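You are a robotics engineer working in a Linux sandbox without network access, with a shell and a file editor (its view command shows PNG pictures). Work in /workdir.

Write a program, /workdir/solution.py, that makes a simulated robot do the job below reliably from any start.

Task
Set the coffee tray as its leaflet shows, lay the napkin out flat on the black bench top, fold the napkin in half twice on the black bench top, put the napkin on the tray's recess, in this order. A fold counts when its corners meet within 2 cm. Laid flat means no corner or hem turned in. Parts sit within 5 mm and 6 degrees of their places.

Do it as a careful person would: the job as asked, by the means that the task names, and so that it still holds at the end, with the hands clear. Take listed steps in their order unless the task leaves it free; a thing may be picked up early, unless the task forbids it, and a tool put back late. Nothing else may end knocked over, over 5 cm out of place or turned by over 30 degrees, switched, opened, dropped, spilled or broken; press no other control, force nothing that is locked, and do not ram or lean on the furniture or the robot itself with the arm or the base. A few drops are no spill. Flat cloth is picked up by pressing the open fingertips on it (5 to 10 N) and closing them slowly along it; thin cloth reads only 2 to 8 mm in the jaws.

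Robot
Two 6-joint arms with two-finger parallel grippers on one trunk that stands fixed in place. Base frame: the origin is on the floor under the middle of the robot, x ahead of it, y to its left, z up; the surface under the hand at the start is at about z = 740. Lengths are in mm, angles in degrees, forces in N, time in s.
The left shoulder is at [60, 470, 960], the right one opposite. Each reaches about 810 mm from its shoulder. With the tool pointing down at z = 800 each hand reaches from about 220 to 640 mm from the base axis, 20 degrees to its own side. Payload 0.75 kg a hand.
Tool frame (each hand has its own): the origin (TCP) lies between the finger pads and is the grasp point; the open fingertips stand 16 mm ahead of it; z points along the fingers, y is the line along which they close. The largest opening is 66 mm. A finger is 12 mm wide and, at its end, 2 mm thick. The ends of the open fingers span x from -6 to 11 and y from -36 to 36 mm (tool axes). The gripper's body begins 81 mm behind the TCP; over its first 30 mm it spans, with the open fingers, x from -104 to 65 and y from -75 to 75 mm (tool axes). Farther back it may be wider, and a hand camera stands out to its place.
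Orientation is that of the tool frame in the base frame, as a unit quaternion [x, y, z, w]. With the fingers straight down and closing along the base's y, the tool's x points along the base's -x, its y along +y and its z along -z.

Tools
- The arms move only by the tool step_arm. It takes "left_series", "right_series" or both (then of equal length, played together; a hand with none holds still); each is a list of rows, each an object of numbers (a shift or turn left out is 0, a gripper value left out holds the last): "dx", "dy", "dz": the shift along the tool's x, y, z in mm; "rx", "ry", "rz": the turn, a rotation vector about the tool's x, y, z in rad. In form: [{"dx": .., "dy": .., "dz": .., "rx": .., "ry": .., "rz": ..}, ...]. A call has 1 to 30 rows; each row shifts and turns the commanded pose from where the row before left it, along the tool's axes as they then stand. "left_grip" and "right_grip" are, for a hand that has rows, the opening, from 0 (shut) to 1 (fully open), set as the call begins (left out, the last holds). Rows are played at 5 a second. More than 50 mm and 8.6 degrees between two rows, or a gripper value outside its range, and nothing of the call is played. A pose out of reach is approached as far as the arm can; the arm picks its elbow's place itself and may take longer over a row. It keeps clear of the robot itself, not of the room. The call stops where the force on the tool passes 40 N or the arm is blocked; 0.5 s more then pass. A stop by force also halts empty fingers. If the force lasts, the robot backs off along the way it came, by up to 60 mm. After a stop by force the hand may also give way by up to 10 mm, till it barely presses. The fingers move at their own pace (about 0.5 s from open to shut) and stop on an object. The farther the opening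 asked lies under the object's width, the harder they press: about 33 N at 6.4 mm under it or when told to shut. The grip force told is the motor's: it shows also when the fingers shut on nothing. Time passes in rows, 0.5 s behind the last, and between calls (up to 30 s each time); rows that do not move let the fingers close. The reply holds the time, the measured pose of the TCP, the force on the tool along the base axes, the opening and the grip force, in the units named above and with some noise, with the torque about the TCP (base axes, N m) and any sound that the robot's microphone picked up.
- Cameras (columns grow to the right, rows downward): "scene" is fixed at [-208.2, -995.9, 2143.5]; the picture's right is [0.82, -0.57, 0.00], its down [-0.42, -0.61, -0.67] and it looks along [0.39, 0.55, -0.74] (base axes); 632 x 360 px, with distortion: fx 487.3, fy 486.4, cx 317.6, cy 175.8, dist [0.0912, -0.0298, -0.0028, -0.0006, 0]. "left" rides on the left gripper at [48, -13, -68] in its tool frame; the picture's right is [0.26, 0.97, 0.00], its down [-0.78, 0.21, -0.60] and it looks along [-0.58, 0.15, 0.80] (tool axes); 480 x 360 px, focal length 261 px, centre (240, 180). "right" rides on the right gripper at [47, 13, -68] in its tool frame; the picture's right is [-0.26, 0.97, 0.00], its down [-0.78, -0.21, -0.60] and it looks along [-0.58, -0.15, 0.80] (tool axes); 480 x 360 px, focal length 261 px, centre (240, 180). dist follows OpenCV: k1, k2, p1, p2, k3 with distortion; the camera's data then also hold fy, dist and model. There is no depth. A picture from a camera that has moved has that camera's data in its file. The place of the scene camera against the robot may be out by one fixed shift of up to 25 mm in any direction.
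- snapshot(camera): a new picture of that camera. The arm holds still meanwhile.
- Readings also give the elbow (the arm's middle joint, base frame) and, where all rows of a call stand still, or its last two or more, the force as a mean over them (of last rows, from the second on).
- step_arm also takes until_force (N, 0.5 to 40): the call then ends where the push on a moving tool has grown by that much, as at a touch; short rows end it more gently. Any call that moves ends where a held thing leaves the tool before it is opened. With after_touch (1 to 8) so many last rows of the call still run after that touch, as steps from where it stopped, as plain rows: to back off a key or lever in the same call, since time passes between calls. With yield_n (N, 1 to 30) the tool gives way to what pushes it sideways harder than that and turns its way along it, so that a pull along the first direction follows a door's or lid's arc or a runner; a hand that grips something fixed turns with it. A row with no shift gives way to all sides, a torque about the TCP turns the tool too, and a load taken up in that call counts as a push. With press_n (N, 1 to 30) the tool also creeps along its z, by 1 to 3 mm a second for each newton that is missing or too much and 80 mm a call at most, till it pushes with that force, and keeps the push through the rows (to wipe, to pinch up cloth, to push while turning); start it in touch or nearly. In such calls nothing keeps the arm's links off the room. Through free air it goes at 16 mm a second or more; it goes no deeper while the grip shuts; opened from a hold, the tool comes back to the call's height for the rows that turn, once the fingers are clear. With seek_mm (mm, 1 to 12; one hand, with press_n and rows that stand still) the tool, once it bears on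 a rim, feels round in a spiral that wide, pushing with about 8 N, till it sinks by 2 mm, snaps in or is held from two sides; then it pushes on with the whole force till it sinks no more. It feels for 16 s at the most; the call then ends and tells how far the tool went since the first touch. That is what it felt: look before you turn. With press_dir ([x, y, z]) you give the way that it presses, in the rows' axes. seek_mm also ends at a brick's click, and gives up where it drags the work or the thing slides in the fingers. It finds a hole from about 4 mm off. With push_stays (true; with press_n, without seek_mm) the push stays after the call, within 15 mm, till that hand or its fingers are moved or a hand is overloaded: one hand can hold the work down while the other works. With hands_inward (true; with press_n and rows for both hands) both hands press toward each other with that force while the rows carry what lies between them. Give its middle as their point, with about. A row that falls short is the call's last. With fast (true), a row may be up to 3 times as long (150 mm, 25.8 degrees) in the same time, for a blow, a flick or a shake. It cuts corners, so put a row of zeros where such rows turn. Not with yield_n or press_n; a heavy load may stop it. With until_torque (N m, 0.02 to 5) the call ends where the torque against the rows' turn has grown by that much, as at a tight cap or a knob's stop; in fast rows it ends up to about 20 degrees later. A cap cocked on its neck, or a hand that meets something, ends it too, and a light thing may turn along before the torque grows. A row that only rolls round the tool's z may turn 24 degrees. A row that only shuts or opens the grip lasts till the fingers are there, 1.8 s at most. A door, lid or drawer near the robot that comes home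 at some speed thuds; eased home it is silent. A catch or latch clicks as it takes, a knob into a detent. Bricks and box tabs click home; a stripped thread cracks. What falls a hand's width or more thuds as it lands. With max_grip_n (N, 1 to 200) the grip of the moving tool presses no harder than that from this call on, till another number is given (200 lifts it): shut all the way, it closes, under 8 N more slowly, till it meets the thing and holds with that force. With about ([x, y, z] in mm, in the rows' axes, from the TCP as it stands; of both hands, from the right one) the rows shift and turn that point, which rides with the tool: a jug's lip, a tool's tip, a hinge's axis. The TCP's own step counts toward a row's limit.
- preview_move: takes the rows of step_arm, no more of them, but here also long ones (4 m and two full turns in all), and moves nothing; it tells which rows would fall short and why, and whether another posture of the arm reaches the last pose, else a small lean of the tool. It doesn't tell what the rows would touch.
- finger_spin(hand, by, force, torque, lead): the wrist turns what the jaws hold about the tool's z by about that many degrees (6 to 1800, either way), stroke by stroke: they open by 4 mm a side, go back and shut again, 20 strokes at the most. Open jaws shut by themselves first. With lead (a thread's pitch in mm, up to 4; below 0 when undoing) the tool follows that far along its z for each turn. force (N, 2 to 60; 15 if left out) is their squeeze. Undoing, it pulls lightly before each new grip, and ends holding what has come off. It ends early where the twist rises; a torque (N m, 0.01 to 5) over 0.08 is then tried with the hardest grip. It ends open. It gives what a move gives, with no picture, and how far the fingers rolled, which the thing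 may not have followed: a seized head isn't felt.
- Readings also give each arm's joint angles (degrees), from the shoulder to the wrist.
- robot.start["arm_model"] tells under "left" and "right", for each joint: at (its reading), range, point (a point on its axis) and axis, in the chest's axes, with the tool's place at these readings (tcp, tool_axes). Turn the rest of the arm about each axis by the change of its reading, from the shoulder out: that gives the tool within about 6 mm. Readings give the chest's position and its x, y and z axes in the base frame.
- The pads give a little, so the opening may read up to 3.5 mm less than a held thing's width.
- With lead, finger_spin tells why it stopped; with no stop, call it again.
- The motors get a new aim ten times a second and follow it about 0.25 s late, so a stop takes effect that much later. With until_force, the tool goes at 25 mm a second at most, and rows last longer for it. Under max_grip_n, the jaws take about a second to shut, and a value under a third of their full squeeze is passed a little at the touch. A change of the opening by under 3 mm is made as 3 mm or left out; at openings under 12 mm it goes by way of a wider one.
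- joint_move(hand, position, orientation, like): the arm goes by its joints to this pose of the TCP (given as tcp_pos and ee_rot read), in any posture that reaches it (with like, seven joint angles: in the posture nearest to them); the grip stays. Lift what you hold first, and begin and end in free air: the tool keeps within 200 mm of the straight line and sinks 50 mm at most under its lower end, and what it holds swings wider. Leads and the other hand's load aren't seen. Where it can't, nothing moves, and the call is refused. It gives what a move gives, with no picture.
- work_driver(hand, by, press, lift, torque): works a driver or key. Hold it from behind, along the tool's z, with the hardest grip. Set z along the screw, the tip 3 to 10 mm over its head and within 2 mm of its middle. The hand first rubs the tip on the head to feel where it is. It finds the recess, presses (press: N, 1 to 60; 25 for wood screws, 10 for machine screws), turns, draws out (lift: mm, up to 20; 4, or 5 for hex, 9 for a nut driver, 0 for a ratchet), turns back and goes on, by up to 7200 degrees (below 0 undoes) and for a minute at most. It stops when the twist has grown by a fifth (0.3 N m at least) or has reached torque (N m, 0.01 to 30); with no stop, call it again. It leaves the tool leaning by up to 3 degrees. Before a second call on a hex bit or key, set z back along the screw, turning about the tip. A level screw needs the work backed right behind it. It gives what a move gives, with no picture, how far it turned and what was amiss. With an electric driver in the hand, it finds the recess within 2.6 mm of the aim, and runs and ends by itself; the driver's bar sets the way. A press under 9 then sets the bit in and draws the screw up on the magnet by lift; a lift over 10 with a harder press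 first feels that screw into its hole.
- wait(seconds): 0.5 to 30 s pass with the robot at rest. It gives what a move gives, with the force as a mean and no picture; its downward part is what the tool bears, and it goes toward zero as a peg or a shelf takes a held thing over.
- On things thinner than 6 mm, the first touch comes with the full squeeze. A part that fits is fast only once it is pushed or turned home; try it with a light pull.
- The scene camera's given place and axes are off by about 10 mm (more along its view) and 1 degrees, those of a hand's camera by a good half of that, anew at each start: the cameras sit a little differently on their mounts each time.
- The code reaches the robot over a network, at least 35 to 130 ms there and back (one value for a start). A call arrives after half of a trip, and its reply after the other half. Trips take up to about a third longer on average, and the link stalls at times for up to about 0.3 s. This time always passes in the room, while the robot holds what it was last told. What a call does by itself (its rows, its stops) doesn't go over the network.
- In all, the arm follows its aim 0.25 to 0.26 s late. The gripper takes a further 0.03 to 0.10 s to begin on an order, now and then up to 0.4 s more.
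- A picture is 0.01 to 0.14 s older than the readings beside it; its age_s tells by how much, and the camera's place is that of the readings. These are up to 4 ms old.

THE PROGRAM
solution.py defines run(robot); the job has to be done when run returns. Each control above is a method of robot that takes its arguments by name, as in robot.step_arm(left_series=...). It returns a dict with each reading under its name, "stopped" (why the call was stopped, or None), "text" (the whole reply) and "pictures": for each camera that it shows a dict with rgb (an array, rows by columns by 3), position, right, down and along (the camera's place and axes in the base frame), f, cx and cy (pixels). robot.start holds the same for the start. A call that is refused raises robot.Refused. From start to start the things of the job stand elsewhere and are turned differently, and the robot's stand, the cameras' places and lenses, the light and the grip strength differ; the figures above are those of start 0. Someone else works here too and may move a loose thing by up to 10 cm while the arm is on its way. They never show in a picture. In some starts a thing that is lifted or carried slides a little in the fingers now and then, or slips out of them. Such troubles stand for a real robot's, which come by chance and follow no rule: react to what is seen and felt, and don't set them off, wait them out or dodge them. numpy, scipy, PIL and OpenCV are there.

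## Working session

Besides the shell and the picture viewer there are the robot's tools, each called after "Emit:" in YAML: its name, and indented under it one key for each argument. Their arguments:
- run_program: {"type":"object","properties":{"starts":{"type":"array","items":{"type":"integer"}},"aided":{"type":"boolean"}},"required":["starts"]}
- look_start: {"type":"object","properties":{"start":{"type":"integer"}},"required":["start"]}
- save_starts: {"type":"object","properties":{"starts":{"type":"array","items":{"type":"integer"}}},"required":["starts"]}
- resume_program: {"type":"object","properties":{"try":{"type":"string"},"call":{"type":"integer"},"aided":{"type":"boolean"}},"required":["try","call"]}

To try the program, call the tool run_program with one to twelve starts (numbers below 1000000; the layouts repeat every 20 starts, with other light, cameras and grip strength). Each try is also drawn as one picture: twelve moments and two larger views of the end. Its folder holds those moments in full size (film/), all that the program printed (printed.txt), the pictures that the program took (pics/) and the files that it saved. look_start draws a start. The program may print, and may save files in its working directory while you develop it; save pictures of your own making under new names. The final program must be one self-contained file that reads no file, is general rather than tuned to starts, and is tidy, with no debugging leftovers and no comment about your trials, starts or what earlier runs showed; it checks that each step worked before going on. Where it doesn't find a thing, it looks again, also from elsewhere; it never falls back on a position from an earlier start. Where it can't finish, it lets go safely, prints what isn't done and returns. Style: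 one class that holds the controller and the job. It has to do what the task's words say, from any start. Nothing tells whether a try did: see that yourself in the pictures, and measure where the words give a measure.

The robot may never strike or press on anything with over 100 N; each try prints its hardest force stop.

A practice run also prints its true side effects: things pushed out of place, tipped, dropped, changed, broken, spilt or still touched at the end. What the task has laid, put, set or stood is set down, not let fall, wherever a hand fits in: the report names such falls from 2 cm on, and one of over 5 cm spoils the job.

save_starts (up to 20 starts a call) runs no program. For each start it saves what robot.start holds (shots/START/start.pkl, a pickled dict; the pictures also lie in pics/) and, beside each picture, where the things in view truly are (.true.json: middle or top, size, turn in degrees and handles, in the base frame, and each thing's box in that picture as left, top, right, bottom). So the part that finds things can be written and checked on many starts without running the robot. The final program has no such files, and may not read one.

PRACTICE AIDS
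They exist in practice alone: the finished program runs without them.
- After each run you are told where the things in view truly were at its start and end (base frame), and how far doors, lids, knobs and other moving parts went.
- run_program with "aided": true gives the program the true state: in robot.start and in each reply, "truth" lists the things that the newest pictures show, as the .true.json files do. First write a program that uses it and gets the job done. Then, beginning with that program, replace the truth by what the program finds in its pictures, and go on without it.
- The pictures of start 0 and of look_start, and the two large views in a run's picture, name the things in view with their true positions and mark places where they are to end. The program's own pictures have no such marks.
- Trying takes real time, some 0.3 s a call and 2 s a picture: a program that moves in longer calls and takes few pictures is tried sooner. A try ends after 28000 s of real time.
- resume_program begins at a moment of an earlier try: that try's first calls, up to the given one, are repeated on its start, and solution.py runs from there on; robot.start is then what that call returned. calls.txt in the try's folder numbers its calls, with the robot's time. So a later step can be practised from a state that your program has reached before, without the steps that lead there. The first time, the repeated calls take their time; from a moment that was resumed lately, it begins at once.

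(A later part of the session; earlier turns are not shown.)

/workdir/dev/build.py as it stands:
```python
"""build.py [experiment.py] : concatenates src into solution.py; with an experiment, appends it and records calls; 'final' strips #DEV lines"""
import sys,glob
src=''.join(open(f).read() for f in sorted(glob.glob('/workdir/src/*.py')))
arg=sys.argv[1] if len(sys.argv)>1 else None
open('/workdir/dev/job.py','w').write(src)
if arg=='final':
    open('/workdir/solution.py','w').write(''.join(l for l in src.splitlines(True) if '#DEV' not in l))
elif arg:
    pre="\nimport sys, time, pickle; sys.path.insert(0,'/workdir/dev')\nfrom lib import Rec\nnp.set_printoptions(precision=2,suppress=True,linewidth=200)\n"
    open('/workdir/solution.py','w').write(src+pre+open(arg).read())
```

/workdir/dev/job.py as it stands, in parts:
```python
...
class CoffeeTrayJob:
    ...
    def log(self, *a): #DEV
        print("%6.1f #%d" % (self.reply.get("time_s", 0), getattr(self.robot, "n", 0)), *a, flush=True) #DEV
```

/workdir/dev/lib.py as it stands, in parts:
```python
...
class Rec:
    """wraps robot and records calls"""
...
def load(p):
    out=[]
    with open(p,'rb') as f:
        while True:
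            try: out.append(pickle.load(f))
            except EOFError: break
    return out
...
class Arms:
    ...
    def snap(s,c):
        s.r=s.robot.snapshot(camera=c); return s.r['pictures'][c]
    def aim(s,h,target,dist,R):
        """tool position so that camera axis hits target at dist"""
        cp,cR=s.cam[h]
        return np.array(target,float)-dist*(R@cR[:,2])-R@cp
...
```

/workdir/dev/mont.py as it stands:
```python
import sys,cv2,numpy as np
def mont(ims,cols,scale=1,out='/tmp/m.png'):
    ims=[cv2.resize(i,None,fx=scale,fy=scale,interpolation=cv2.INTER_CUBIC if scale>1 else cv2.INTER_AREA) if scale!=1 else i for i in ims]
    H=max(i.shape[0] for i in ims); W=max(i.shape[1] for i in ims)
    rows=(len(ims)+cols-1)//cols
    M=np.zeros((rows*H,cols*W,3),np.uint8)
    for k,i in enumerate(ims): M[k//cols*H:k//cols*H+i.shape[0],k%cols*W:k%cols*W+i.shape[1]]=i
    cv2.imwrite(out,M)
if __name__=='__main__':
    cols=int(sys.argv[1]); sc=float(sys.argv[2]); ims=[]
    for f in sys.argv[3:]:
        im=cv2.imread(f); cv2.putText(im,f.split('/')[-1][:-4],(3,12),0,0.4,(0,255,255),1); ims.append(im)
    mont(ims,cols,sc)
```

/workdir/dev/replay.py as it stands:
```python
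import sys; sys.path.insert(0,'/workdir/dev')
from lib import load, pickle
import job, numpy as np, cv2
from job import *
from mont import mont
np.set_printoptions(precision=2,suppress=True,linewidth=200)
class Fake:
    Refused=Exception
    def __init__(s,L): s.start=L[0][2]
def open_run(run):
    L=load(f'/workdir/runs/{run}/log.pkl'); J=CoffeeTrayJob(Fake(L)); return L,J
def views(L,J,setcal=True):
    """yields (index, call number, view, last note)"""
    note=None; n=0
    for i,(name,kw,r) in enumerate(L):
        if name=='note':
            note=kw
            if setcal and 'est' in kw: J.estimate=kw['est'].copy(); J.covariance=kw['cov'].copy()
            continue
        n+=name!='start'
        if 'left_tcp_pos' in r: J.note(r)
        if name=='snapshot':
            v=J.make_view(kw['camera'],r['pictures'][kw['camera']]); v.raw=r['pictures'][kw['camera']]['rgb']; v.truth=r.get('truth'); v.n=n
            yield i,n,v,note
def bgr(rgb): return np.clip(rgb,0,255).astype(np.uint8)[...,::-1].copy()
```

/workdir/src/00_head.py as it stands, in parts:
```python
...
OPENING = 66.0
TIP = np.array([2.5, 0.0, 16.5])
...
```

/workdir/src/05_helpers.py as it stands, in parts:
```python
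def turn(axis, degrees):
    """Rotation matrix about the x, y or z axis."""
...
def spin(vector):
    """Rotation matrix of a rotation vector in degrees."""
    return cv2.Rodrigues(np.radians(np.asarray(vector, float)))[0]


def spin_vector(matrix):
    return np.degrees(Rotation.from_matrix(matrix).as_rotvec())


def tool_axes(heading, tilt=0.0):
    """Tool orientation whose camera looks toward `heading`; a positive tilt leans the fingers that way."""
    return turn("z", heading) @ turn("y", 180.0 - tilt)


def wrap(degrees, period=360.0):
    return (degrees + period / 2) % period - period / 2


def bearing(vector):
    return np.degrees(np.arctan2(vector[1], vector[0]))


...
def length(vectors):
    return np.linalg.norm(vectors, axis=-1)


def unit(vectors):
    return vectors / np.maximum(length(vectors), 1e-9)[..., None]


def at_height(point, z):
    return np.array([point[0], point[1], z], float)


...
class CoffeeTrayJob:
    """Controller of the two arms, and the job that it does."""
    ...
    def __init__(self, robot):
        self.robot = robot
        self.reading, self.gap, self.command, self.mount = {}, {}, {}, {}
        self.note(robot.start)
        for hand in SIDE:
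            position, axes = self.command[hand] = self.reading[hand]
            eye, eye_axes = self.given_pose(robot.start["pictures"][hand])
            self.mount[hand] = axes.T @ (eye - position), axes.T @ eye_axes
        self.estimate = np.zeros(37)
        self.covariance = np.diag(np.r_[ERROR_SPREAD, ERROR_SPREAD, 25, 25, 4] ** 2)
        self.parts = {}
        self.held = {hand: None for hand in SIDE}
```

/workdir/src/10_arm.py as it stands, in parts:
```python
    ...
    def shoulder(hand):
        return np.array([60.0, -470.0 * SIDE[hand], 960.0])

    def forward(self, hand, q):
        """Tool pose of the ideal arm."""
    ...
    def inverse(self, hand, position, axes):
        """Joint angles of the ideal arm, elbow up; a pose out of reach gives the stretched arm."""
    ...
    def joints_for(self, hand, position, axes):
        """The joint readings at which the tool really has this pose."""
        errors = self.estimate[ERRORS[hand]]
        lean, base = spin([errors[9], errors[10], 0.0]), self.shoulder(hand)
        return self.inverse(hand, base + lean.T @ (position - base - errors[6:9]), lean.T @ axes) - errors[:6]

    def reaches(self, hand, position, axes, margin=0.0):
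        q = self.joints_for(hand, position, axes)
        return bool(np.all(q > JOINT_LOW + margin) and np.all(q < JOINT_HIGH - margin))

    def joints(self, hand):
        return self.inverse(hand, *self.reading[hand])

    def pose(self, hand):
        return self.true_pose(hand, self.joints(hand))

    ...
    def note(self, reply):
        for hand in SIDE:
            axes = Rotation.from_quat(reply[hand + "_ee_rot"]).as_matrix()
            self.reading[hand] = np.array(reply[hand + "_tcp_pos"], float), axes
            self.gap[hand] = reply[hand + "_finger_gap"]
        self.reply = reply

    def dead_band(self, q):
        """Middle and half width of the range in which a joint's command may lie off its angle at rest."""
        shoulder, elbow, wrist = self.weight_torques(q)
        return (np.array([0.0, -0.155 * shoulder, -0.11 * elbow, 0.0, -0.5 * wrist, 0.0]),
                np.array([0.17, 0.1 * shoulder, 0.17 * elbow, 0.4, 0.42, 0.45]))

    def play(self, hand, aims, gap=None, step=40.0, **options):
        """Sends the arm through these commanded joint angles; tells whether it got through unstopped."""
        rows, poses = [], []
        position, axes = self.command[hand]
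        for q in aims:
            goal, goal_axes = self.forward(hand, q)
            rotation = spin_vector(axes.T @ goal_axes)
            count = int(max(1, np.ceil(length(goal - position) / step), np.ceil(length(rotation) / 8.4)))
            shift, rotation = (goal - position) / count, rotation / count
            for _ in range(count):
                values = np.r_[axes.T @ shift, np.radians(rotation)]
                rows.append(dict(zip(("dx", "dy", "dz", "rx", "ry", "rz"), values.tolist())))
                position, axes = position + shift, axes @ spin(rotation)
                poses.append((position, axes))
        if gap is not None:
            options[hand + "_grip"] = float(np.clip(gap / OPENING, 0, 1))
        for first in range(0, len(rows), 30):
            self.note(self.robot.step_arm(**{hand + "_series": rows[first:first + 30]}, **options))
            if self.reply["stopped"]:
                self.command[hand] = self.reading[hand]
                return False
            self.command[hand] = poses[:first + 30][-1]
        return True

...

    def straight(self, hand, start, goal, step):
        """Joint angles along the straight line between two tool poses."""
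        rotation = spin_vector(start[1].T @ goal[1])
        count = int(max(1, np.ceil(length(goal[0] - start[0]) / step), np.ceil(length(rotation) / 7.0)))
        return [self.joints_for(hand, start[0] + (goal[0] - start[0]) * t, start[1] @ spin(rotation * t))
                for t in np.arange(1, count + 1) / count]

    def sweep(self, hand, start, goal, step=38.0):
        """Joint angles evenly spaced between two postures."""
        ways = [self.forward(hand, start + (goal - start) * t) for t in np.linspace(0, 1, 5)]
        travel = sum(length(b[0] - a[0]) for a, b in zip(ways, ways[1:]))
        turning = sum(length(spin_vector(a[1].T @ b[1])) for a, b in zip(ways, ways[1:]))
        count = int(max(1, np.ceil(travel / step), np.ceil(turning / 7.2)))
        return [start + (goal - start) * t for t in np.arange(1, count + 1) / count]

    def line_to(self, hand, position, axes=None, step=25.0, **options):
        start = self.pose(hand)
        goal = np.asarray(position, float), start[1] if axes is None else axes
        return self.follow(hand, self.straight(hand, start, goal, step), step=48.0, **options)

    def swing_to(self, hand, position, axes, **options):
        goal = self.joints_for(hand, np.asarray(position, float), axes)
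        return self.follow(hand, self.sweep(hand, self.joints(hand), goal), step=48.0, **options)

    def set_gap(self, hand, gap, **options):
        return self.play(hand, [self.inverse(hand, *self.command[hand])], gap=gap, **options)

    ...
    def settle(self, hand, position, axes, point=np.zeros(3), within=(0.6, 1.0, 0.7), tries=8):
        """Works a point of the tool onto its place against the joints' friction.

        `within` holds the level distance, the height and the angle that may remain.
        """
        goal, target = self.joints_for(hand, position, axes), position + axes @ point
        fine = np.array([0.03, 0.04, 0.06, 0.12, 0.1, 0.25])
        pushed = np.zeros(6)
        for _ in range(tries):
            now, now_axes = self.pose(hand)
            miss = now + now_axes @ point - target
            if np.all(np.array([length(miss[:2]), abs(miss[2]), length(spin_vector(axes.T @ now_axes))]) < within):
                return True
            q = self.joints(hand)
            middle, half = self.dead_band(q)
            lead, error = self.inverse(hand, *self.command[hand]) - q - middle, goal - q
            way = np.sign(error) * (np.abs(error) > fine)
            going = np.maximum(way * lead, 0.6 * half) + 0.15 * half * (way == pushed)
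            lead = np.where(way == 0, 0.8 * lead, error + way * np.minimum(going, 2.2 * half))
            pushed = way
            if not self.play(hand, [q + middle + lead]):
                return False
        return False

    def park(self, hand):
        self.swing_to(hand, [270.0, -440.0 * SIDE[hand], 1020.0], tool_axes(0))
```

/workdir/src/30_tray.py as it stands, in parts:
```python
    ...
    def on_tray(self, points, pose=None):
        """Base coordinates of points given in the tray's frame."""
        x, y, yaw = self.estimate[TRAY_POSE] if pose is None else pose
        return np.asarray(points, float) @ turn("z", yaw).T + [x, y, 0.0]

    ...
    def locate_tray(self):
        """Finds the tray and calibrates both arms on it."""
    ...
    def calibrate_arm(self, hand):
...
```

```bash
cd /workdir && python3 - <<'E'
s=open('src/10_arm.py').read()
a=s.index('    def play(self'); b=s.index('    def straight(self')
s=s[:a]+'''    def play(self, aims, gap=None, step=48.0, **options):
        """Sends each hand in `aims` through its commanded joint angles; tells whether no stop came."""
        rows, poses = {hand: [] for hand in aims}, {hand: [self.command[hand]] for hand in aims}
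        for postures in zip(*aims.values()):
            moves = []
            for hand, q in zip(aims, postures):
                (position, axes), (goal, goal_axes) = poses[hand][-1], self.forward(hand, q)
                moves.append((goal - position, spin_vector(axes.T @ goal_axes)))
            count = int(max(max(1, np.ceil(length(a) / step), np.ceil(length(b) / 8.4)) for a, b in moves))
            for hand, (shift, rotation) in zip(aims, moves):
                for _ in range(count):
                    position, axes = poses[hand][-1]
                    values = np.r_[axes.T @ shift, np.radians(rotation)] / count
                    rows[hand].append(dict(zip(("dx", "dy", "dz", "rx", "ry", "rz"), values.tolist())))
                    poses[hand].append((position + shift / count, axes @ spin(rotation / count)))
        if gap is not None:
            options.update({hand + "_grip": float(np.clip(gap / OPENING, 0, 1)) for hand in aims})
        for first in range(0, max(map(len, rows.values())), 30):
            series = {hand + "_series": rows[hand][first:first + 30] for hand in aims}
            self.note(self.robot.step_arm(**series, **options))
            for hand in aims:
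                self.command[hand] = self.reading[hand] if self.reply["stopped"] else poses[hand][:first + 31][-1]
            if self.reply["stopped"]:
                self.log("STOPPED", self.reply["stopped"]) #DEV
                return False
        return True

    def follow(self, paths, **options):
        """Moves each hand through the joint angles of its path, leading each joint by its friction."""
        aims = {hand: [] for hand in paths}
        for hand, path in paths.items():
            before = self.joints(hand)
            middle, half = self.dead_band(before)
            drag = np.clip((self.inverse(hand, *self.command[hand]) - before - middle) / half, -1, 1)
            for q in path:
                middle, half = self.dead_band(q)
                drag = np.clip(drag + (q - before) / 0.12, -1, 1)
                aims[hand].append(q + middle + half * drag)
                before = q
        return self.play(aims, **options)

'''+s[b:]
s=s.replace('self.follow(hand, self.straight(hand, start, goal, step), step=48.0, **options)','self.follow({hand: self.straight(hand, start, goal, step)}, **options)')
s=s.replace('self.follow(hand, self.sweep(hand, self.joints(hand), goal), step=48.0, **options)','self.follow({hand: self.sweep(hand, self.joints(hand), goal)}, **options)')
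s=s.replace('self.play(hand, [self.inverse(hand, *self.command[hand])], gap=gap, **options)','self.play({hand: [self.inverse(hand, *self.command[hand])]}, gap=gap, **options)')
s=s.replace('self.play(hand, [q + middle + lead])','self.play({hand: [q + middle + lead]})')
open('src/10_arm.py','w').write(s)
E
cat > src/60_cloth.py <<'E'

    # ---------------------------------------------------------------- handling cloth

    def tip(self, hand):
        position, axes = self.pose(hand)
        return position + axes @ TIP

    def leaning(self, hand, tip, heading):
        """Tool pose with the fingertips at `tip`, leaning no more than the arm's reach asks for."""
        outward = bearing(tip - self.shoulder(hand))
        for lean in sorted(np.arange(-40.0, 100.0), key=abs):
            axes = tool_axes(outward, lean) @ turn("z", outward - heading)
            q = self.joints_for(hand, tip - axes @ TIP, axes)
            if 36 < q[2] < 150 and 16 < q[4] < 112:
                break
        return tip - axes @ TIP, axes

    def carry(self, ways, step=30.0, **options):
        """Leads the fingertips of one hand or both along waypoints, each given as (point, heading)."""
        marks = {hand: np.array([np.r_[self.tip(hand), self.heading[hand]]] + [np.r_[p, h] for p, h in way])
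                 for hand, way in ways.items()}
        moves = np.array([np.diff(m, axis=0) for m in marks.values()])
        counts = np.maximum(length(moves[..., :3]) / step, np.abs(moves[..., 3]) / 7.0).max(0)
        times = np.concatenate([k + np.arange(1, n + 1) / n for k, n in enumerate(np.ceil(counts + 1e-6))])
        paths = {}
        for hand, m in marks.items():
            samples = np.stack([np.interp(times, np.arange(len(m)), column) for column in m.T], 1)
            first = self.pose(hand)[1]
            rest = spin_vector(self.leaning(hand, m[0, :3], m[0, 3])[1].T @ first)
            paths[hand] = []
            for t, row in zip(times, samples):
                axes = self.leaning(hand, row[:3], row[3])[1] @ spin(rest * max(0.0, 1 - t))
                paths[hand].append(self.joints_for(hand, row[:3] - axes @ TIP, axes))
            self.heading[hand] = m[-1, 3]
        return self.follow(paths, **options)

    def pinch_pose(self, hand, point, heading):
        """Tool orientation, with level jaws, that reaches a point on the bench with a heading near the given one."""
        outward = bearing(point - self.shoulder(hand))
        best = None
        for change in sorted(range(-90, 91, 10), key=abs):
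            for flip in (0, 180):
                way = outward + wrap(heading + change + flip - outward)
                for tilt in sorted(range(-39, 40, 3), key=abs):
                    axes = tool_axes(way, tilt)
                    if all(self.reaches(hand, point + [0, 0, z] - axes @ TIP, axes, 5) for z in (0, 50)):
                        cost = abs(tilt) + 0.3 * abs(change) + 0.05 * abs(way - outward)
                        if best is None or cost < best[0]:
                            best = cost, way, axes
                        break
        return best and best[1:]

    def pinch(self, hand, point, heading, gap=30.0, depth=3.0):
        """Presses the open fingertips on the cloth and closes them slowly; tells whether they hold it."""
        self.heading[hand], axes = self.pinch_pose(hand, point, heading)
        at = point - axes @ TIP
        self.swing_to(hand, at + [0, 0, 90], axes, gap=gap)
        self.line_to(hand, at + [0, 0, 14], axes)
        self.settle(hand, at + [0, 0, 12], axes, TIP, within=(1.5, 3, 2), tries=4)
        self.snap(hand) #DEV
        for _ in range(3):
            self.line_to(hand, at - [0, 0, depth], axes)
            self.log("press", self.tip(hand) - point, self.reply[hand + "_ft_force"]) #DEV
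            if self.tip(hand)[2] < point[2] + 2.5 or self.reply[hand + "_ft_force"][2] > 9:
                break
            depth += 2.5
        self.set_gap(hand, 0, max_grip_n=7)
        self.log("shut", self.gap[hand], self.reply[hand + "_gripper_force"], self.tip(hand) - point, self.reply[hand + "_ft_force"]) #DEV
        self.set_gap(hand, 0, max_grip_n=200)
        self.log("firm", self.gap[hand], self.reply[hand + "_gripper_force"], self.tip(hand) - point, self.reply[hand + "_ft_force"]) #DEV
        return self.gap[hand] > 0.8
E
sed -i 's/        self.parts = {}/        self.parts, self.heading = {}, {}/' src/05_helpers.py
cat >> dev/lib.py <<'E'
def save(J,robot,tag,**extra):
    st={k:v for k,v in J.__dict__.items() if k not in('robot','reply')}
    pickle.dump((st,extra),open(f'ck_{tag}.pkl','wb')); robot.note('ck',est=J.estimate,cov=J.covariance,mount=J.mount); print('CHECKPOINT',tag,'call',robot.n,flush=True)
def restore(cls,robot,run,tag,n=0):
    J=cls.__new__(cls); st,extra=pickle.load(open(f'/workdir/runs/{run}/ck_{tag}.pkl','rb')); J.__dict__.update(st); J.robot=robot; J.reply=robot.start; robot.n=n
    robot.note('ck',est=J.estimate,cov=J.covariance,mount=J.mount); return J,extra
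E
python3 - <<'E'
s=open('/workdir/dev/replay.py').read()
s=s.replace("L=load(f'/workdir/runs/{run}/log.pkl'); J=CoffeeTrayJob(Fake(L)); return L,J","""L=load(f'/workdir/runs/{run}/log.pkl')
    if L[1][0]=='note' and 'mount' in L[1][1]:
        J=CoffeeTrayJob.__new__(CoffeeTrayJob); J.mount=L[1][1]['mount']; J.reading={}; J.gap={'left':66,'right':66}; J.parts={}; J.held={'left':None,'right':None}; J.estimate=L[1][1]['est']
    else: J=CoffeeTrayJob(Fake(L))
    return L,J""")
open('/workdir/dev/replay.py','w').write(s)
E
sed -i 's/from lib import Rec/from lib import Rec, save, restore/' dev/build.py
cat > exp/cloth2.py <<'E'
def nap(r): return [t for t in r['truth'] if t['name']=='napkin'][0]
def run(robot):
    t0=time.time(); robot=Rec(robot); J=CoffeeTrayJob(robot)
    J.locate_tray()
    J.calibrate_arm('left'); J.park('left'); J.calibrate_arm('right'); J.park('right')
    ty=J.estimate[35]
    def look(h='left'):
        R=tool_axes(-20,-10); J.swing_to(h,J.aim(h,np.array([450,ty+300,740.]),400,R),R,gap=66); r=robot.snapshot(camera=h); N=nap(r); J.log(N['own_corners'],N['lies_open'],N['top_z'],round(time.time()-t0)); return N
    N=look(); save(J,robot,'cal',N=N)
    C=np.array(N['own_corners']); c=np.array(N['centre']); i=length((C-c)[:,:2]).argmax(); d=unit(at_height(c-C[i],0)); g=at_height(C[i]+d*20,740)
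    J.pinch('left',g,bearing(d)); h=J.heading['left']
    P=lambda x,y,z: np.array([x,ty+y,740.+z])
    J.carry({'left':[(g+[0,0,150],h),(P(310,180,440),-40)]}); J.log(round(time.time()-t0))
    J.swing_to('right',P(250,-130,180),tool_axes(65,45),gap=66); robot.wait(seconds=2); r=robot.snapshot(camera='right'); J.log(nap(r))
    J.carry({'left':[(P(310,180,400),-40),(P(400,260,330),-40),(P(600,420,40),-40),(P(610,430,8),-40)]})
    R=tool_axes(60,10); J.swing_to('right',J.aim('right',P(350,200,0),300,R),R,gap=66); r=robot.snapshot(camera='right'); N=nap(r); J.log(N,round(time.time()-t0))
    save(J,robot,'kite',N=N)
E
python3 dev/build.py exp/cloth2.py
```

```text
(no output)
```

Emit:
run_program:
  starts: [0,2]
  aided: true

```text
start 0: the program ran to its end; ended at 87 s after 45 calls; force stops 0; side effects: ct napkin is still touched; picture: runs/013_start0/film.png
truly, at the start (base frame, mm): small water glass middle [610.0, -238.0, 776.0], turned -57.0 degrees; brass candle dish middle [503.0, -238.0, 746.0], turned -80.0 degrees; mini pumpkin middle [724.0, -266.0, 763.0], turned -94.0 degrees; red sugar pot middle [415.0, -242.0, 759.0], turned -90.0 degrees; little cream jug middle [333.0, -235.0, 766.0], turned -163.0 degrees; little saucer middle [381.0, -321.0, 748.0], turned -96.0 degrees; green coffee cup middle [298.0, -318.0, 765.0], turned -84.0 degrees; wooden sugar lid middle [482.0, -319.0, 753.0], turned -84.0 degrees; night light candle middle [590.0, -313.0, 751.0], turned -112.0 degrees; napkin middle [500.0, 206.0, 757.0], its own corners [[496.0, 313.0, 742.0], [491.0, 222.0, 740.0], [450.0, 119.0, 741.0], [461.0, 116.0, 743.0]], 21% lying open; black bench top top [545.0, 33.0, 740.0], turned 90.0 degrees; tray's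 recess top [391.0, -72.0, 748.0], turned -90.0 degrees; oak coffee tray middle [460.0, -72.0, 749.0], turned -90.0 degrees; raffia spool middle [395.0, -435.0, 754.0], turned -90.0 degrees; pin frog middle [315.0, -435.0, 750.0], turned -90.0 degrees; stem tape middle [475.0, -435.0, 749.0], turned -90.0 degrees
truly, at the end (base frame, mm): small water glass middle [610.0, -238.0, 776.0], turned -57.0 degrees; brass candle dish middle [503.0, -238.0, 746.0], turned -80.0 degrees; mini pumpkin middle [724.0, -266.0, 763.0], turned -94.0 degrees; red sugar pot middle [415.0, -242.0, 759.0], turned -90.0 degrees; little cream jug middle [333.0, -235.0, 766.0], turned -163.0 degrees; little saucer middle [381.0, -321.0, 748.0], turned -96.0 degrees; green coffee cup middle [298.0, -318.0, 765.0], turned -84.0 degrees; wooden sugar lid middle [482.0, -319.0, 753.0], turned -84.0 degrees; night light candle middle [590.0, -313.0, 751.0], turned -112.0 degrees; napkin middle [510.0, 243.0, 748.0], its own corners [[600.0, 370.0, 759.0], [431.0, 195.0, 742.0], [383.0, 152.0, 741.0], [476.0, 171.0, 742.0]], 30% lying open; black bench top top [545.0, 33.0, 740.0], turned 90.0 degrees; tray's recess top [391.0, -72.0, 748.0], turned -90.0 degrees; tray leaflet middle [748.0, 220.0, 873.0], turned -91.0 degrees; oak coffee tray middle [460.0, -72.0, 749.0], turned -90.0 degrees
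truly, parts that move: brown box right front ear turns from 90 (shut) to 0 (open) degrees: -0 at the start, -0 to -0 on the way, -0 at the end; brown box inner wall turns from 90 (shut) to 0 (open) degrees: -0 at the start, -0 to -0 on the way, -0 at the end
  10.2 #7 calibrate left [54. 41. 49. -0. 90.  3.] (260, 263, 4) [458.49 -76.46  -1.33]
  12.3 #9 calibrate left [ 38.  32.  79.  10.  62. -53.] (220, 267, 2) [459.02 -79.05  -1.9 ]
  16.9 #11 calibrate left [ 61.  48.  51.  -9.  52. 113.] (227, 235, 8) [461.59 -78.72  -0.86]
  19.6 #13 calibrate left [ 52.  42.  51.  -4.  49. 161.] (280, 281, 4) [461.38 -77.9   -0.66]
  25.2 #15 calibrate left [53. 46. 50. -2. 90.  1.] (283, 288, 1) [460.98 -77.82  -0.66]
  31.3 #18 calibrate right [47. 19. 86. -0. 74.  5.] (281, 290, 4) [461.45 -76.92  -0.53]
  33.4 #20 calibrate right [ 28.  14. 106.  16.  50. -61.] (211, 260, 2) [464.19 -76.21  -0.19]
  38.1 #22 calibrate right [ 55.  27.  89. -10.  34. 118.] (252, 259, 6) [463.08 -76.14  -0.35]
  40.7 #24 calibrate right [ 44.  19.  89.  -1.  30. 162.] (257, 260, 5) [462.26 -76.57  -0.44]
  49.6 #27 calibrate right [  28.   24.   95.   11.   36. -123.] (253, 286, 1) [461.84 -76.94  -0.48]
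  53.6 #29 calibrate right [46. 45. 49.  1. 97.  1.] (228, 231, 0) [461.75 -77.09  -0.48]
  58.9 #32 [[496.0, 313.0, 742.0], [491.0, 222.0, 740.0], [450.0, 119.0, 741.0], [461.0, 116.0, 743.0]] 0.21 803.0 42
CHECKPOINT cal call 32
  64.2 #36 press [ 4.02 -1.63  2.01] [-6.5, 3.0, 7.5]
  66.8 #37 shut 2.0 15.0 [ 6.26 -3.25  1.58] [-5.2, 2.7, 8.9]
  67.7 #38 firm 2.0 15.1 [ 6.36 -3.25  1.58] [-5.3, 2.2, 7.8]
  72.1 #39 64
  76.0 #42 {'name': 'napkin', 'centre': [322.0, 88.0, 999.0], 'corners': [[269.0, 73.0, 928.0], [315.0, 21.0, 956.0], [399.0, 77.0, 897.0], [346.0, 131.0, 902.0]], 'top_z': 1197.0, 'own_corners': [[296.0, 113.0, 1190.0], [282.0, 76.0, 928.0], [339.0, 126.0, 806.0], [315.0, 21.0, 956.0]], 'lies_open': 0.11}
  86.5 #45 {'name': 'napkin', 'centre': [510.0, 243.0, 748.0], 'corners': [[373.0, 222.0, 741.0], [383.0, 152.0, 741.0], [627.0, 336.0, 753.0], [600.0, 370.0, 759.0]], 'top_z': 775.0, 'own_corners': [[600.0, 370.0, 759.0], [431.0, 195.0, 742.0], [383.0, 152.0, 741.0], [476.0, 171.0, 742.0]], 'lies_open': 0.3} 89
CHECKPOINT kite call 45

start 2: the program ran to its end; ended at 80 s after 44 calls; force stops 0; side effects: ct napkin is still touched; picture: runs/013_start2/film.png
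truly, at the start (base frame, mm): small water glass middle [723.0, -265.0, 776.0], turned 140.0 degrees; brass candle dish middle [681.0, -425.0, 746.0], turned 75.0 degrees; mini pumpkin middle [696.0, -350.0, 763.0], turned 99.0 degrees; red sugar pot middle [354.0, -461.0, 759.0], turned -77.0 degrees; little cream jug middle [536.0, -343.0, 766.0], turned 96.0 degrees; little saucer middle [430.0, -359.0, 748.0], turned 71.0 degrees; green coffee cup middle [300.0, -361.0, 765.0], turned -79.0 degrees; wooden sugar lid middle [494.0, -455.0, 753.0], turned -147.0 degrees; night light candle middle [602.0, -407.0, 751.0], turned 108.0 degrees; napkin middle [416.0, 140.0, 760.0], its own corners [[466.0, 237.0, 741.0], [413.0, 145.0, 741.0], [336.0, 71.0, 741.0], [308.0, 143.0, 741.0]], 22% lying open; black bench top top [545.0, -67.0, 740.0], turned 90.0 degrees; tray's recess top [391.0, -172.0, 748.0], turned -90.0 degrees; oak coffee tray middle [460.0, -172.0, 749.0], turned -90.0 degrees; pin frog middle [315.0, -535.0, 750.0], turned -90.0 degrees; raffia spool middle [395.0, -535.0, 754.0], turned -90.0 degrees; stem tape middle [475.0, -535.0, 749.0], turned -90.0 degrees
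truly, at the end (base frame, mm): small water glass middle [723.0, -265.0, 776.0], turned 140.0 degrees; brass candle dish middle [681.0, -425.0, 746.0], turned 75.0 degrees; mini pumpkin middle [696.0, -350.0, 763.0], turned 99.0 degrees; red sugar pot middle [354.0, -461.0, 759.0], turned -77.0 degrees; little cream jug middle [536.0, -343.0, 766.0], turned 96.0 degrees; little saucer middle [430.0, -359.0, 748.0], turned 71.0 degrees; green coffee cup middle [300.0, -361.0, 765.0], turned -79.0 degrees; wooden sugar lid middle [494.0, -455.0, 753.0], turned -147.0 degrees; night light candle middle [602.0, -407.0, 751.0], turned 108.0 degrees; napkin middle [498.0, 124.0, 750.0], its own corners [[590.0, 271.0, 750.0], [485.0, 34.0, 763.0], [333.0, 19.0, 741.0], [540.0, 128.0, 741.0]], 36% lying open; black bench top top [545.0, -67.0, 740.0], turned 90.0 degrees; tray's recess top [391.0, -172.0, 748.0], turned -90.0 degrees; tray leaflet middle [739.0, 113.0, 873.0], turned -90.0 degrees; oak coffee tray middle [460.0, -172.0, 749.0], turned -90.0 degrees
truly, parts that move: brown box inner wall turns from 90 (shut) to 0 (open) degrees: -0 at the start, -0 to -0 on the way, -0 at the end
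  10.0 #7 calibrate left [61. 48. 42. -1. 82.  3.] (236, 247, 5) [ 471.35 -165.77    0.58]
  11.8 #9 calibrate left [ 45.  48.  50.  14.  74. -48.] (195, 237, 3) [ 470.96 -169.84   -0.22]
  16.2 #11 calibrate left [ 66.  59.  35.  -6.  51. 114.] (234, 246, 4) [ 471.24 -170.13   -0.04]
  18.8 #13 calibrate left [ 57.  48.  45.   1.  42. 163.] (247, 248, 11) [ 471.92 -168.52    0.21]
  25.2 #16 calibrate right [40. 10. 99. -0. 70.  5.] (254, 261, 7) [ 460.79 -174.95   -0.56]
  27.1 #18 calibrate right [ 18.   6. 118.  18.  47. -60.] (218, 238, 2) [ 460.14 -175.34   -0.66]
  31.6 #20 calibrate right [ 48.  19. 101. -11.  29. 122.] (287, 290, 3) [ 460.86 -174.99   -0.6 ]
  34.1 #22 calibrate right [ 35.  10. 102.   1.  26. 163.] (275, 276, 8) [ 460.73 -174.93   -0.62]
  42.8 #25 calibrate right [  17.   16.  109.   16.   31. -127.] (229, 258, 13) [ 459.66 -176.38   -0.63]
  46.6 #27 calibrate right [38. 32. 72.  2. 86.  4.] (218, 223, 5) [ 459.4  -176.8    -0.62]
  51.6 #30 [[466.0, 237.0, 741.0], [413.0, 145.0, 741.0], [336.0, 71.0, 741.0], [308.0, 143.0, 741.0]] 0.22 808.0 36
CHECKPOINT cal call 30
  58.1 #35 press [ 3.4  -2.63  2.14] [-6.3, 4.0, 8.5]
  61.1 #36 shut 2.0 7.3 [ 5.94 -4.04  2.06] [2.0, -0.7, 7.5]
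  62.4 #37 firm 1.7 33.0 [ 5.74 -3.94  2.16] [-2.6, 1.7, 5.7]
  67.2 #38 64
  70.7 #41 {'name': 'napkin', 'centre': [321.0, -11.0, 1005.0], 'corners': [[278.0, 23.0, 872.0], [288.0, -57.0, 846.0], [376.0, -61.0, 955.0], [348.0, 39.0, 916.0]], 'top_z': 1196.0, 'own_corners': [[291.0, 17.0, 1182.0], [305.0, -51.0, 938.0], [269.0, -36.0, 815.0], [376.0, -61.0, 955.0]], 'lies_open': 0.1}
  80.3 #44 {'name': 'napkin', 'centre': [498.0, 124.0, 750.0], 'corners': [[333.0, 19.0, 741.0], [372.0, 11.0, 753.0], [625.0, 243.0, 746.0], [590.0, 271.0, 750.0]], 'top_z': 771.0, 'own_corners': [[590.0, 271.0, 750.0], [485.0, 34.0, 763.0], [333.0, 19.0, 741.0], [540.0, 128.0, 741.0]], 'lies_open': 0.36} 92
CHECKPOINT kite call 44
```

```bash
cd /workdir; ls runs | tail -3
```

```text
012_start0
013_start0
013_start2
```

```bash
cd /workdir && python3 dev/mont.py 4 1 $(ls runs/013_start0/pics/*.png | tail -4) $(ls runs/013_start2/pics/*.png | tail -4)
```

```text
(no output)
```

View /tmp/m.png

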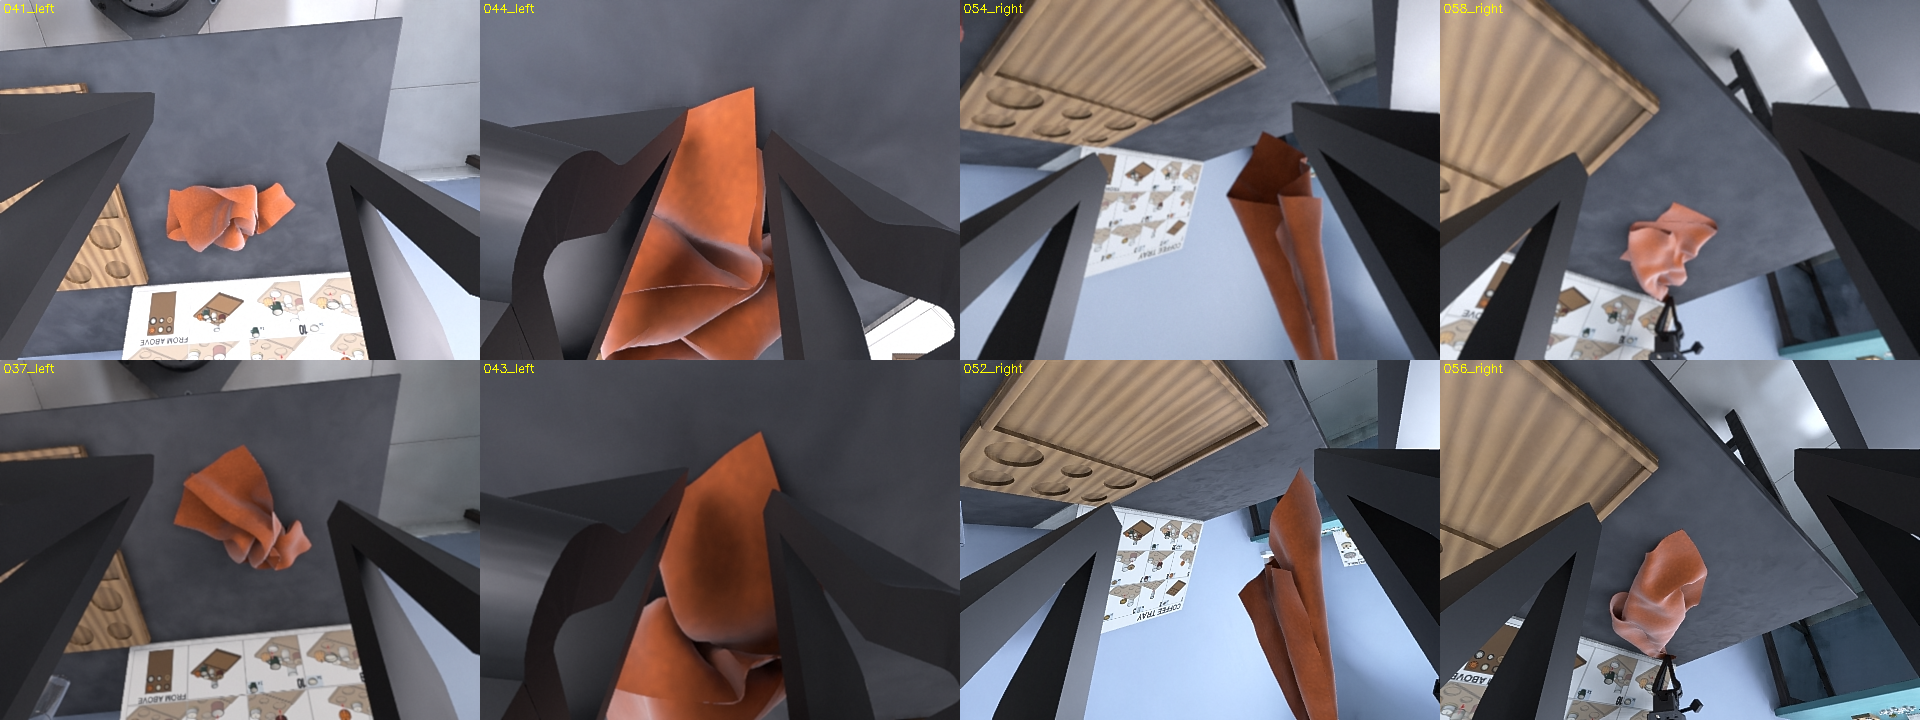

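```bash
cd /workdir && cat > exp/common.py <<'E'
def nap(r): return [t for t in r['truth'] if t['name']=='napkin'][0]
class X:
    def __init__(s,J,robot): s.J=J; s.robot=robot; s.t0=time.time(); s.ty=J.estimate[35]
    def P(s,x,y,z=0): return np.array([x,s.ty+y,740.+z])
    def look(s,h='left',at=(430,290),d=400):
        J=s.J; R=tool_axes(-20,-15); J.swing_to(h,J.aim(h,s.P(*at),d,R),R,gap=66); return s.shot(h)
    def shot(s,h):
        r=s.robot.snapshot(camera=h)
        try: N=nap(r)
        except IndexError: s.J.log('napkin not in view'); return None
        s.J.log(N['own_corners'],N['lies_open'],N['top_z'],round(time.time()-s.t0)); return N
    def W(s,p):
        "truth -> calibrated world"
        p=np.array(p,float); return s.J.on_tray(p-[460,round((s.ty+72)/100)*100-72,0])
    def release(s,h,gap=30):
        J=s.J; J.set_gap(h,gap); p,R=J.pose(h); J.line_to(h,p+[0,0,90])
E
cat > exp/cloth3.py <<'E'
exec(open('/workdir/exp/common.py').read())
def run(robot):
    robot=Rec(robot); J,e=restore(CoffeeTrayJob,robot,'013_start2','kite',44); x=X(J,robot); P=x.P
    C=x.W(e['N']['own_corners']); d=unit(at_height(C[0]-C[2],0)); g=at_height(C[2]+22*d,740)
    J.pinch('right',g,bearing(d)); hr=J.heading['right']; hl=J.heading['left']; print(hr,hl)
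    J.carry({'right':[(g+[0,0,150],hr),(P(500,150,290),hr)],'left':[(J.tip('left')+[-20,0,150],hl),(P(500,480,290),hl)]})
    x.shot('scene')
    J.carry({'right':[(P(520,135,280),hr)],'left':[(P(520,490,280),hl)]}); J.log(J.gap,J.reply['left_ft_force'],J.reply['right_ft_force'])
    x.shot('scene');x.shot('right');x.shot('left')
    J.carry({'right':[(P(540,135,205),hr),(P(400,135,70),hr),(P(275,135,6),hr)],'left':[(P(540,490,205),hl),(P(400,490,70),hl),(P(275,490,6),hl)]})
    x.release('left'); N=x.look(); save(J,robot,'tri',N=N)
    C=x.W(N['own_corners']); c=x.W(N['centre']); k=1 if C[1,2]>=C[3,2] else 3; d=unit(at_height(c-C[k],0)); g=at_height(C[k]+22*d,740)
    J.pinch('left',g,bearing(d)); hl=J.heading['left']
    J.carry({'left':[(g+[-20,0,60],hl),(g+[-80,0,120],hl)]}); x.shot('right'); x.shot('scene')
E
python3 dev/build.py exp/cloth3.py
```

```text
(no output)
```

Emit:
resume_program:
  try: "013_start2"
  call: 44
  aided: true

```text
start 2: the program ran to its end; ended at 111 s after 27 calls; force stops 0; side effects: ct napkin is still touched; picture: runs/014_start2/film.png
truly, at the start (base frame, mm): small water glass middle [723.0, -265.0, 776.0], turned 140.0 degrees; brass candle dish middle [681.0, -425.0, 746.0], turned 75.0 degrees; mini pumpkin middle [696.0, -350.0, 763.0], turned 99.0 degrees; red sugar pot middle [354.0, -461.0, 759.0], turned -77.0 degrees; little cream jug middle [536.0, -343.0, 766.0], turned 96.0 degrees; little saucer middle [430.0, -359.0, 748.0], turned 71.0 degrees; green coffee cup middle [300.0, -361.0, 765.0], turned -79.0 degrees; wooden sugar lid middle [494.0, -455.0, 753.0], turned -147.0 degrees; night light candle middle [602.0, -407.0, 751.0], turned 108.0 degrees; napkin middle [416.0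, 140.0, 760.0], its own corners [[466.0, 237.0, 741.0], [413.0, 145.0, 741.0], [336.0, 71.0, 741.0], [308.0, 143.0, 741.0]], 22% lying open; black bench top top [545.0, -67.0, 740.0], turned 90.0 degrees; tray's recess top [391.0, -172.0, 748.0], turned -90.0 degrees; oak coffee tray middle [460.0, -172.0, 749.0], turned -90.0 degrees; pin frog middle [315.0, -535.0, 750.0], turned -90.0 degrees; raffia spool middle [395.0, -535.0, 754.0], turned -90.0 degrees; stem tape middle [475.0, -535.0, 749.0], turned -90.0 degrees
truly, at the end (base frame, mm): small water glass middle [723.0, -265.0, 776.0], turned 140.0 degrees; brass candle dish middle [681.0, -425.0, 746.0], turned 75.0 degrees; mini pumpkin middle [696.0, -350.0, 763.0], turned 99.0 degrees; red sugar pot middle [354.0, -461.0, 759.0], turned -77.0 degrees; little cream jug middle [536.0, -343.0, 766.0], turned 96.0 degrees; little saucer middle [430.0, -359.0, 748.0], turned 71.0 degrees; green coffee cup middle [300.0, -361.0, 765.0], turned -79.0 degrees; wooden sugar lid middle [494.0, -455.0, 753.0], turned -147.0 degrees; night light candle middle [602.0, -407.0, 751.0], turned 108.0 degrees; napkin middle [348.0, 146.0, 744.0], its own corners [[296.0, 339.0, 761.0], [472.0, 125.0, 743.0], [267.0, -44.0, 761.0], [432.0, 137.0, 741.0]], 46% lying open; black bench top top [545.0, -67.0, 740.0], turned 90.0 degrees; tray's recess top [391.0, -172.0, 748.0], turned -90.0 degrees; oak coffee tray middle [460.0, -172.0, 749.0], turned -90.0 degrees; tray leaflet middle [739.0, 113.0, 873.0], turned -90.0 degrees
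truly, parts that move: brown box inner wall turns from 90 (shut) to 0 (open) degrees: -0 at the start, -0 to -0 on the way, -0 at the end
  84.2 #48 press [-0.23  0.67  2.4 ] [-4.8, -8.3, 13.3]
  87.1 #49 shut 1.9 7.7 [5.96 1.76 2.68] [3.0, 4.1, 11.0]
  87.9 #50 firm 1.4 32.5 [5.77 1.7  2.75] [-1.5, -5.1, 10.2]
43.81739059809406 -40.0
  91.5 #52 [[480.0, 320.0, 1031.0], [554.0, 130.0, 839.0], [488.0, -33.0, 1035.0], [477.0, 153.0, 811.0]] 0.2 1036.0 28
  92.4 #53 {'left': 1.7, 'right': 1.2} [-8.4, 3.0, -3.5] [2.4, 0.8, 3.4]
  92.4 #54 [[500.0, 330.0, 1021.0], [597.0, 142.0, 843.0], [513.0, -51.0, 1026.0], [529.0, 146.0, 812.0]] 0.2 1026.0 31
  92.4 #55 [[500.0, 330.0, 1021.0], [595.0, 144.0, 842.0], [512.0, -51.0, 1026.0], [529.0, 147.0, 812.0]] 0.2 1026.0 32
  92.4 #56 [[500.0, 330.0, 1021.0], [592.0, 144.0, 840.0], [512.0, -51.0, 1026.0], [522.0, 147.0, 811.0]] 0.2 1026.0 32
 100.8 #61 [[259.0, 332.0, 756.0], [465.0, 142.0, 741.0], [267.0, -44.0, 760.0], [429.0, 145.0, 741.0]] 0.47 767.0 51
CHECKPOINT tri call 61
 105.1 #65 press [ 3.44 -3.79  2.69] [-6.9, 4.8, 8.6]
 105.8 #66 press [ 4.23 -4.45  2.86] [2.5, -1.7, 15.9]
 108.6 #67 shut 0.0 4.8 [ 5.99 -2.97  2.69] [1.1, 0.8, 14.4]
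 109.3 #68 firm 0.0 4.5 [ 5.99 -2.97  2.69] [0.4, 0.9, 15.2]
 111.1 #69 STOPPED stopped in row 4 (left hand): the held thing left the tool; the commanded pose is now the measured one
 111.1 #70 [[296.0, 339.0, 761.0], [472.0, 125.0, 743.0], [267.0, -44.0, 761.0], [432.0, 137.0, 741.0]] 0.46 770.0 73
 111.1 #71 [[296.0, 339.0, 761.0], [472.0, 125.0, 743.0], [267.0, -44.0, 761.0], [432.0, 137.0, 741.0]] 0.46 770.0 73
```

```bash
cd /workdir; R=$(ls -d runs/* | tail -1); echo $R; ls $R/pics/*.png | wc -l;  python3 dev/mont.py 4 1 $(ls $R/pics/*.png | tail -9)
```

```text
runs/014_start2
10
```

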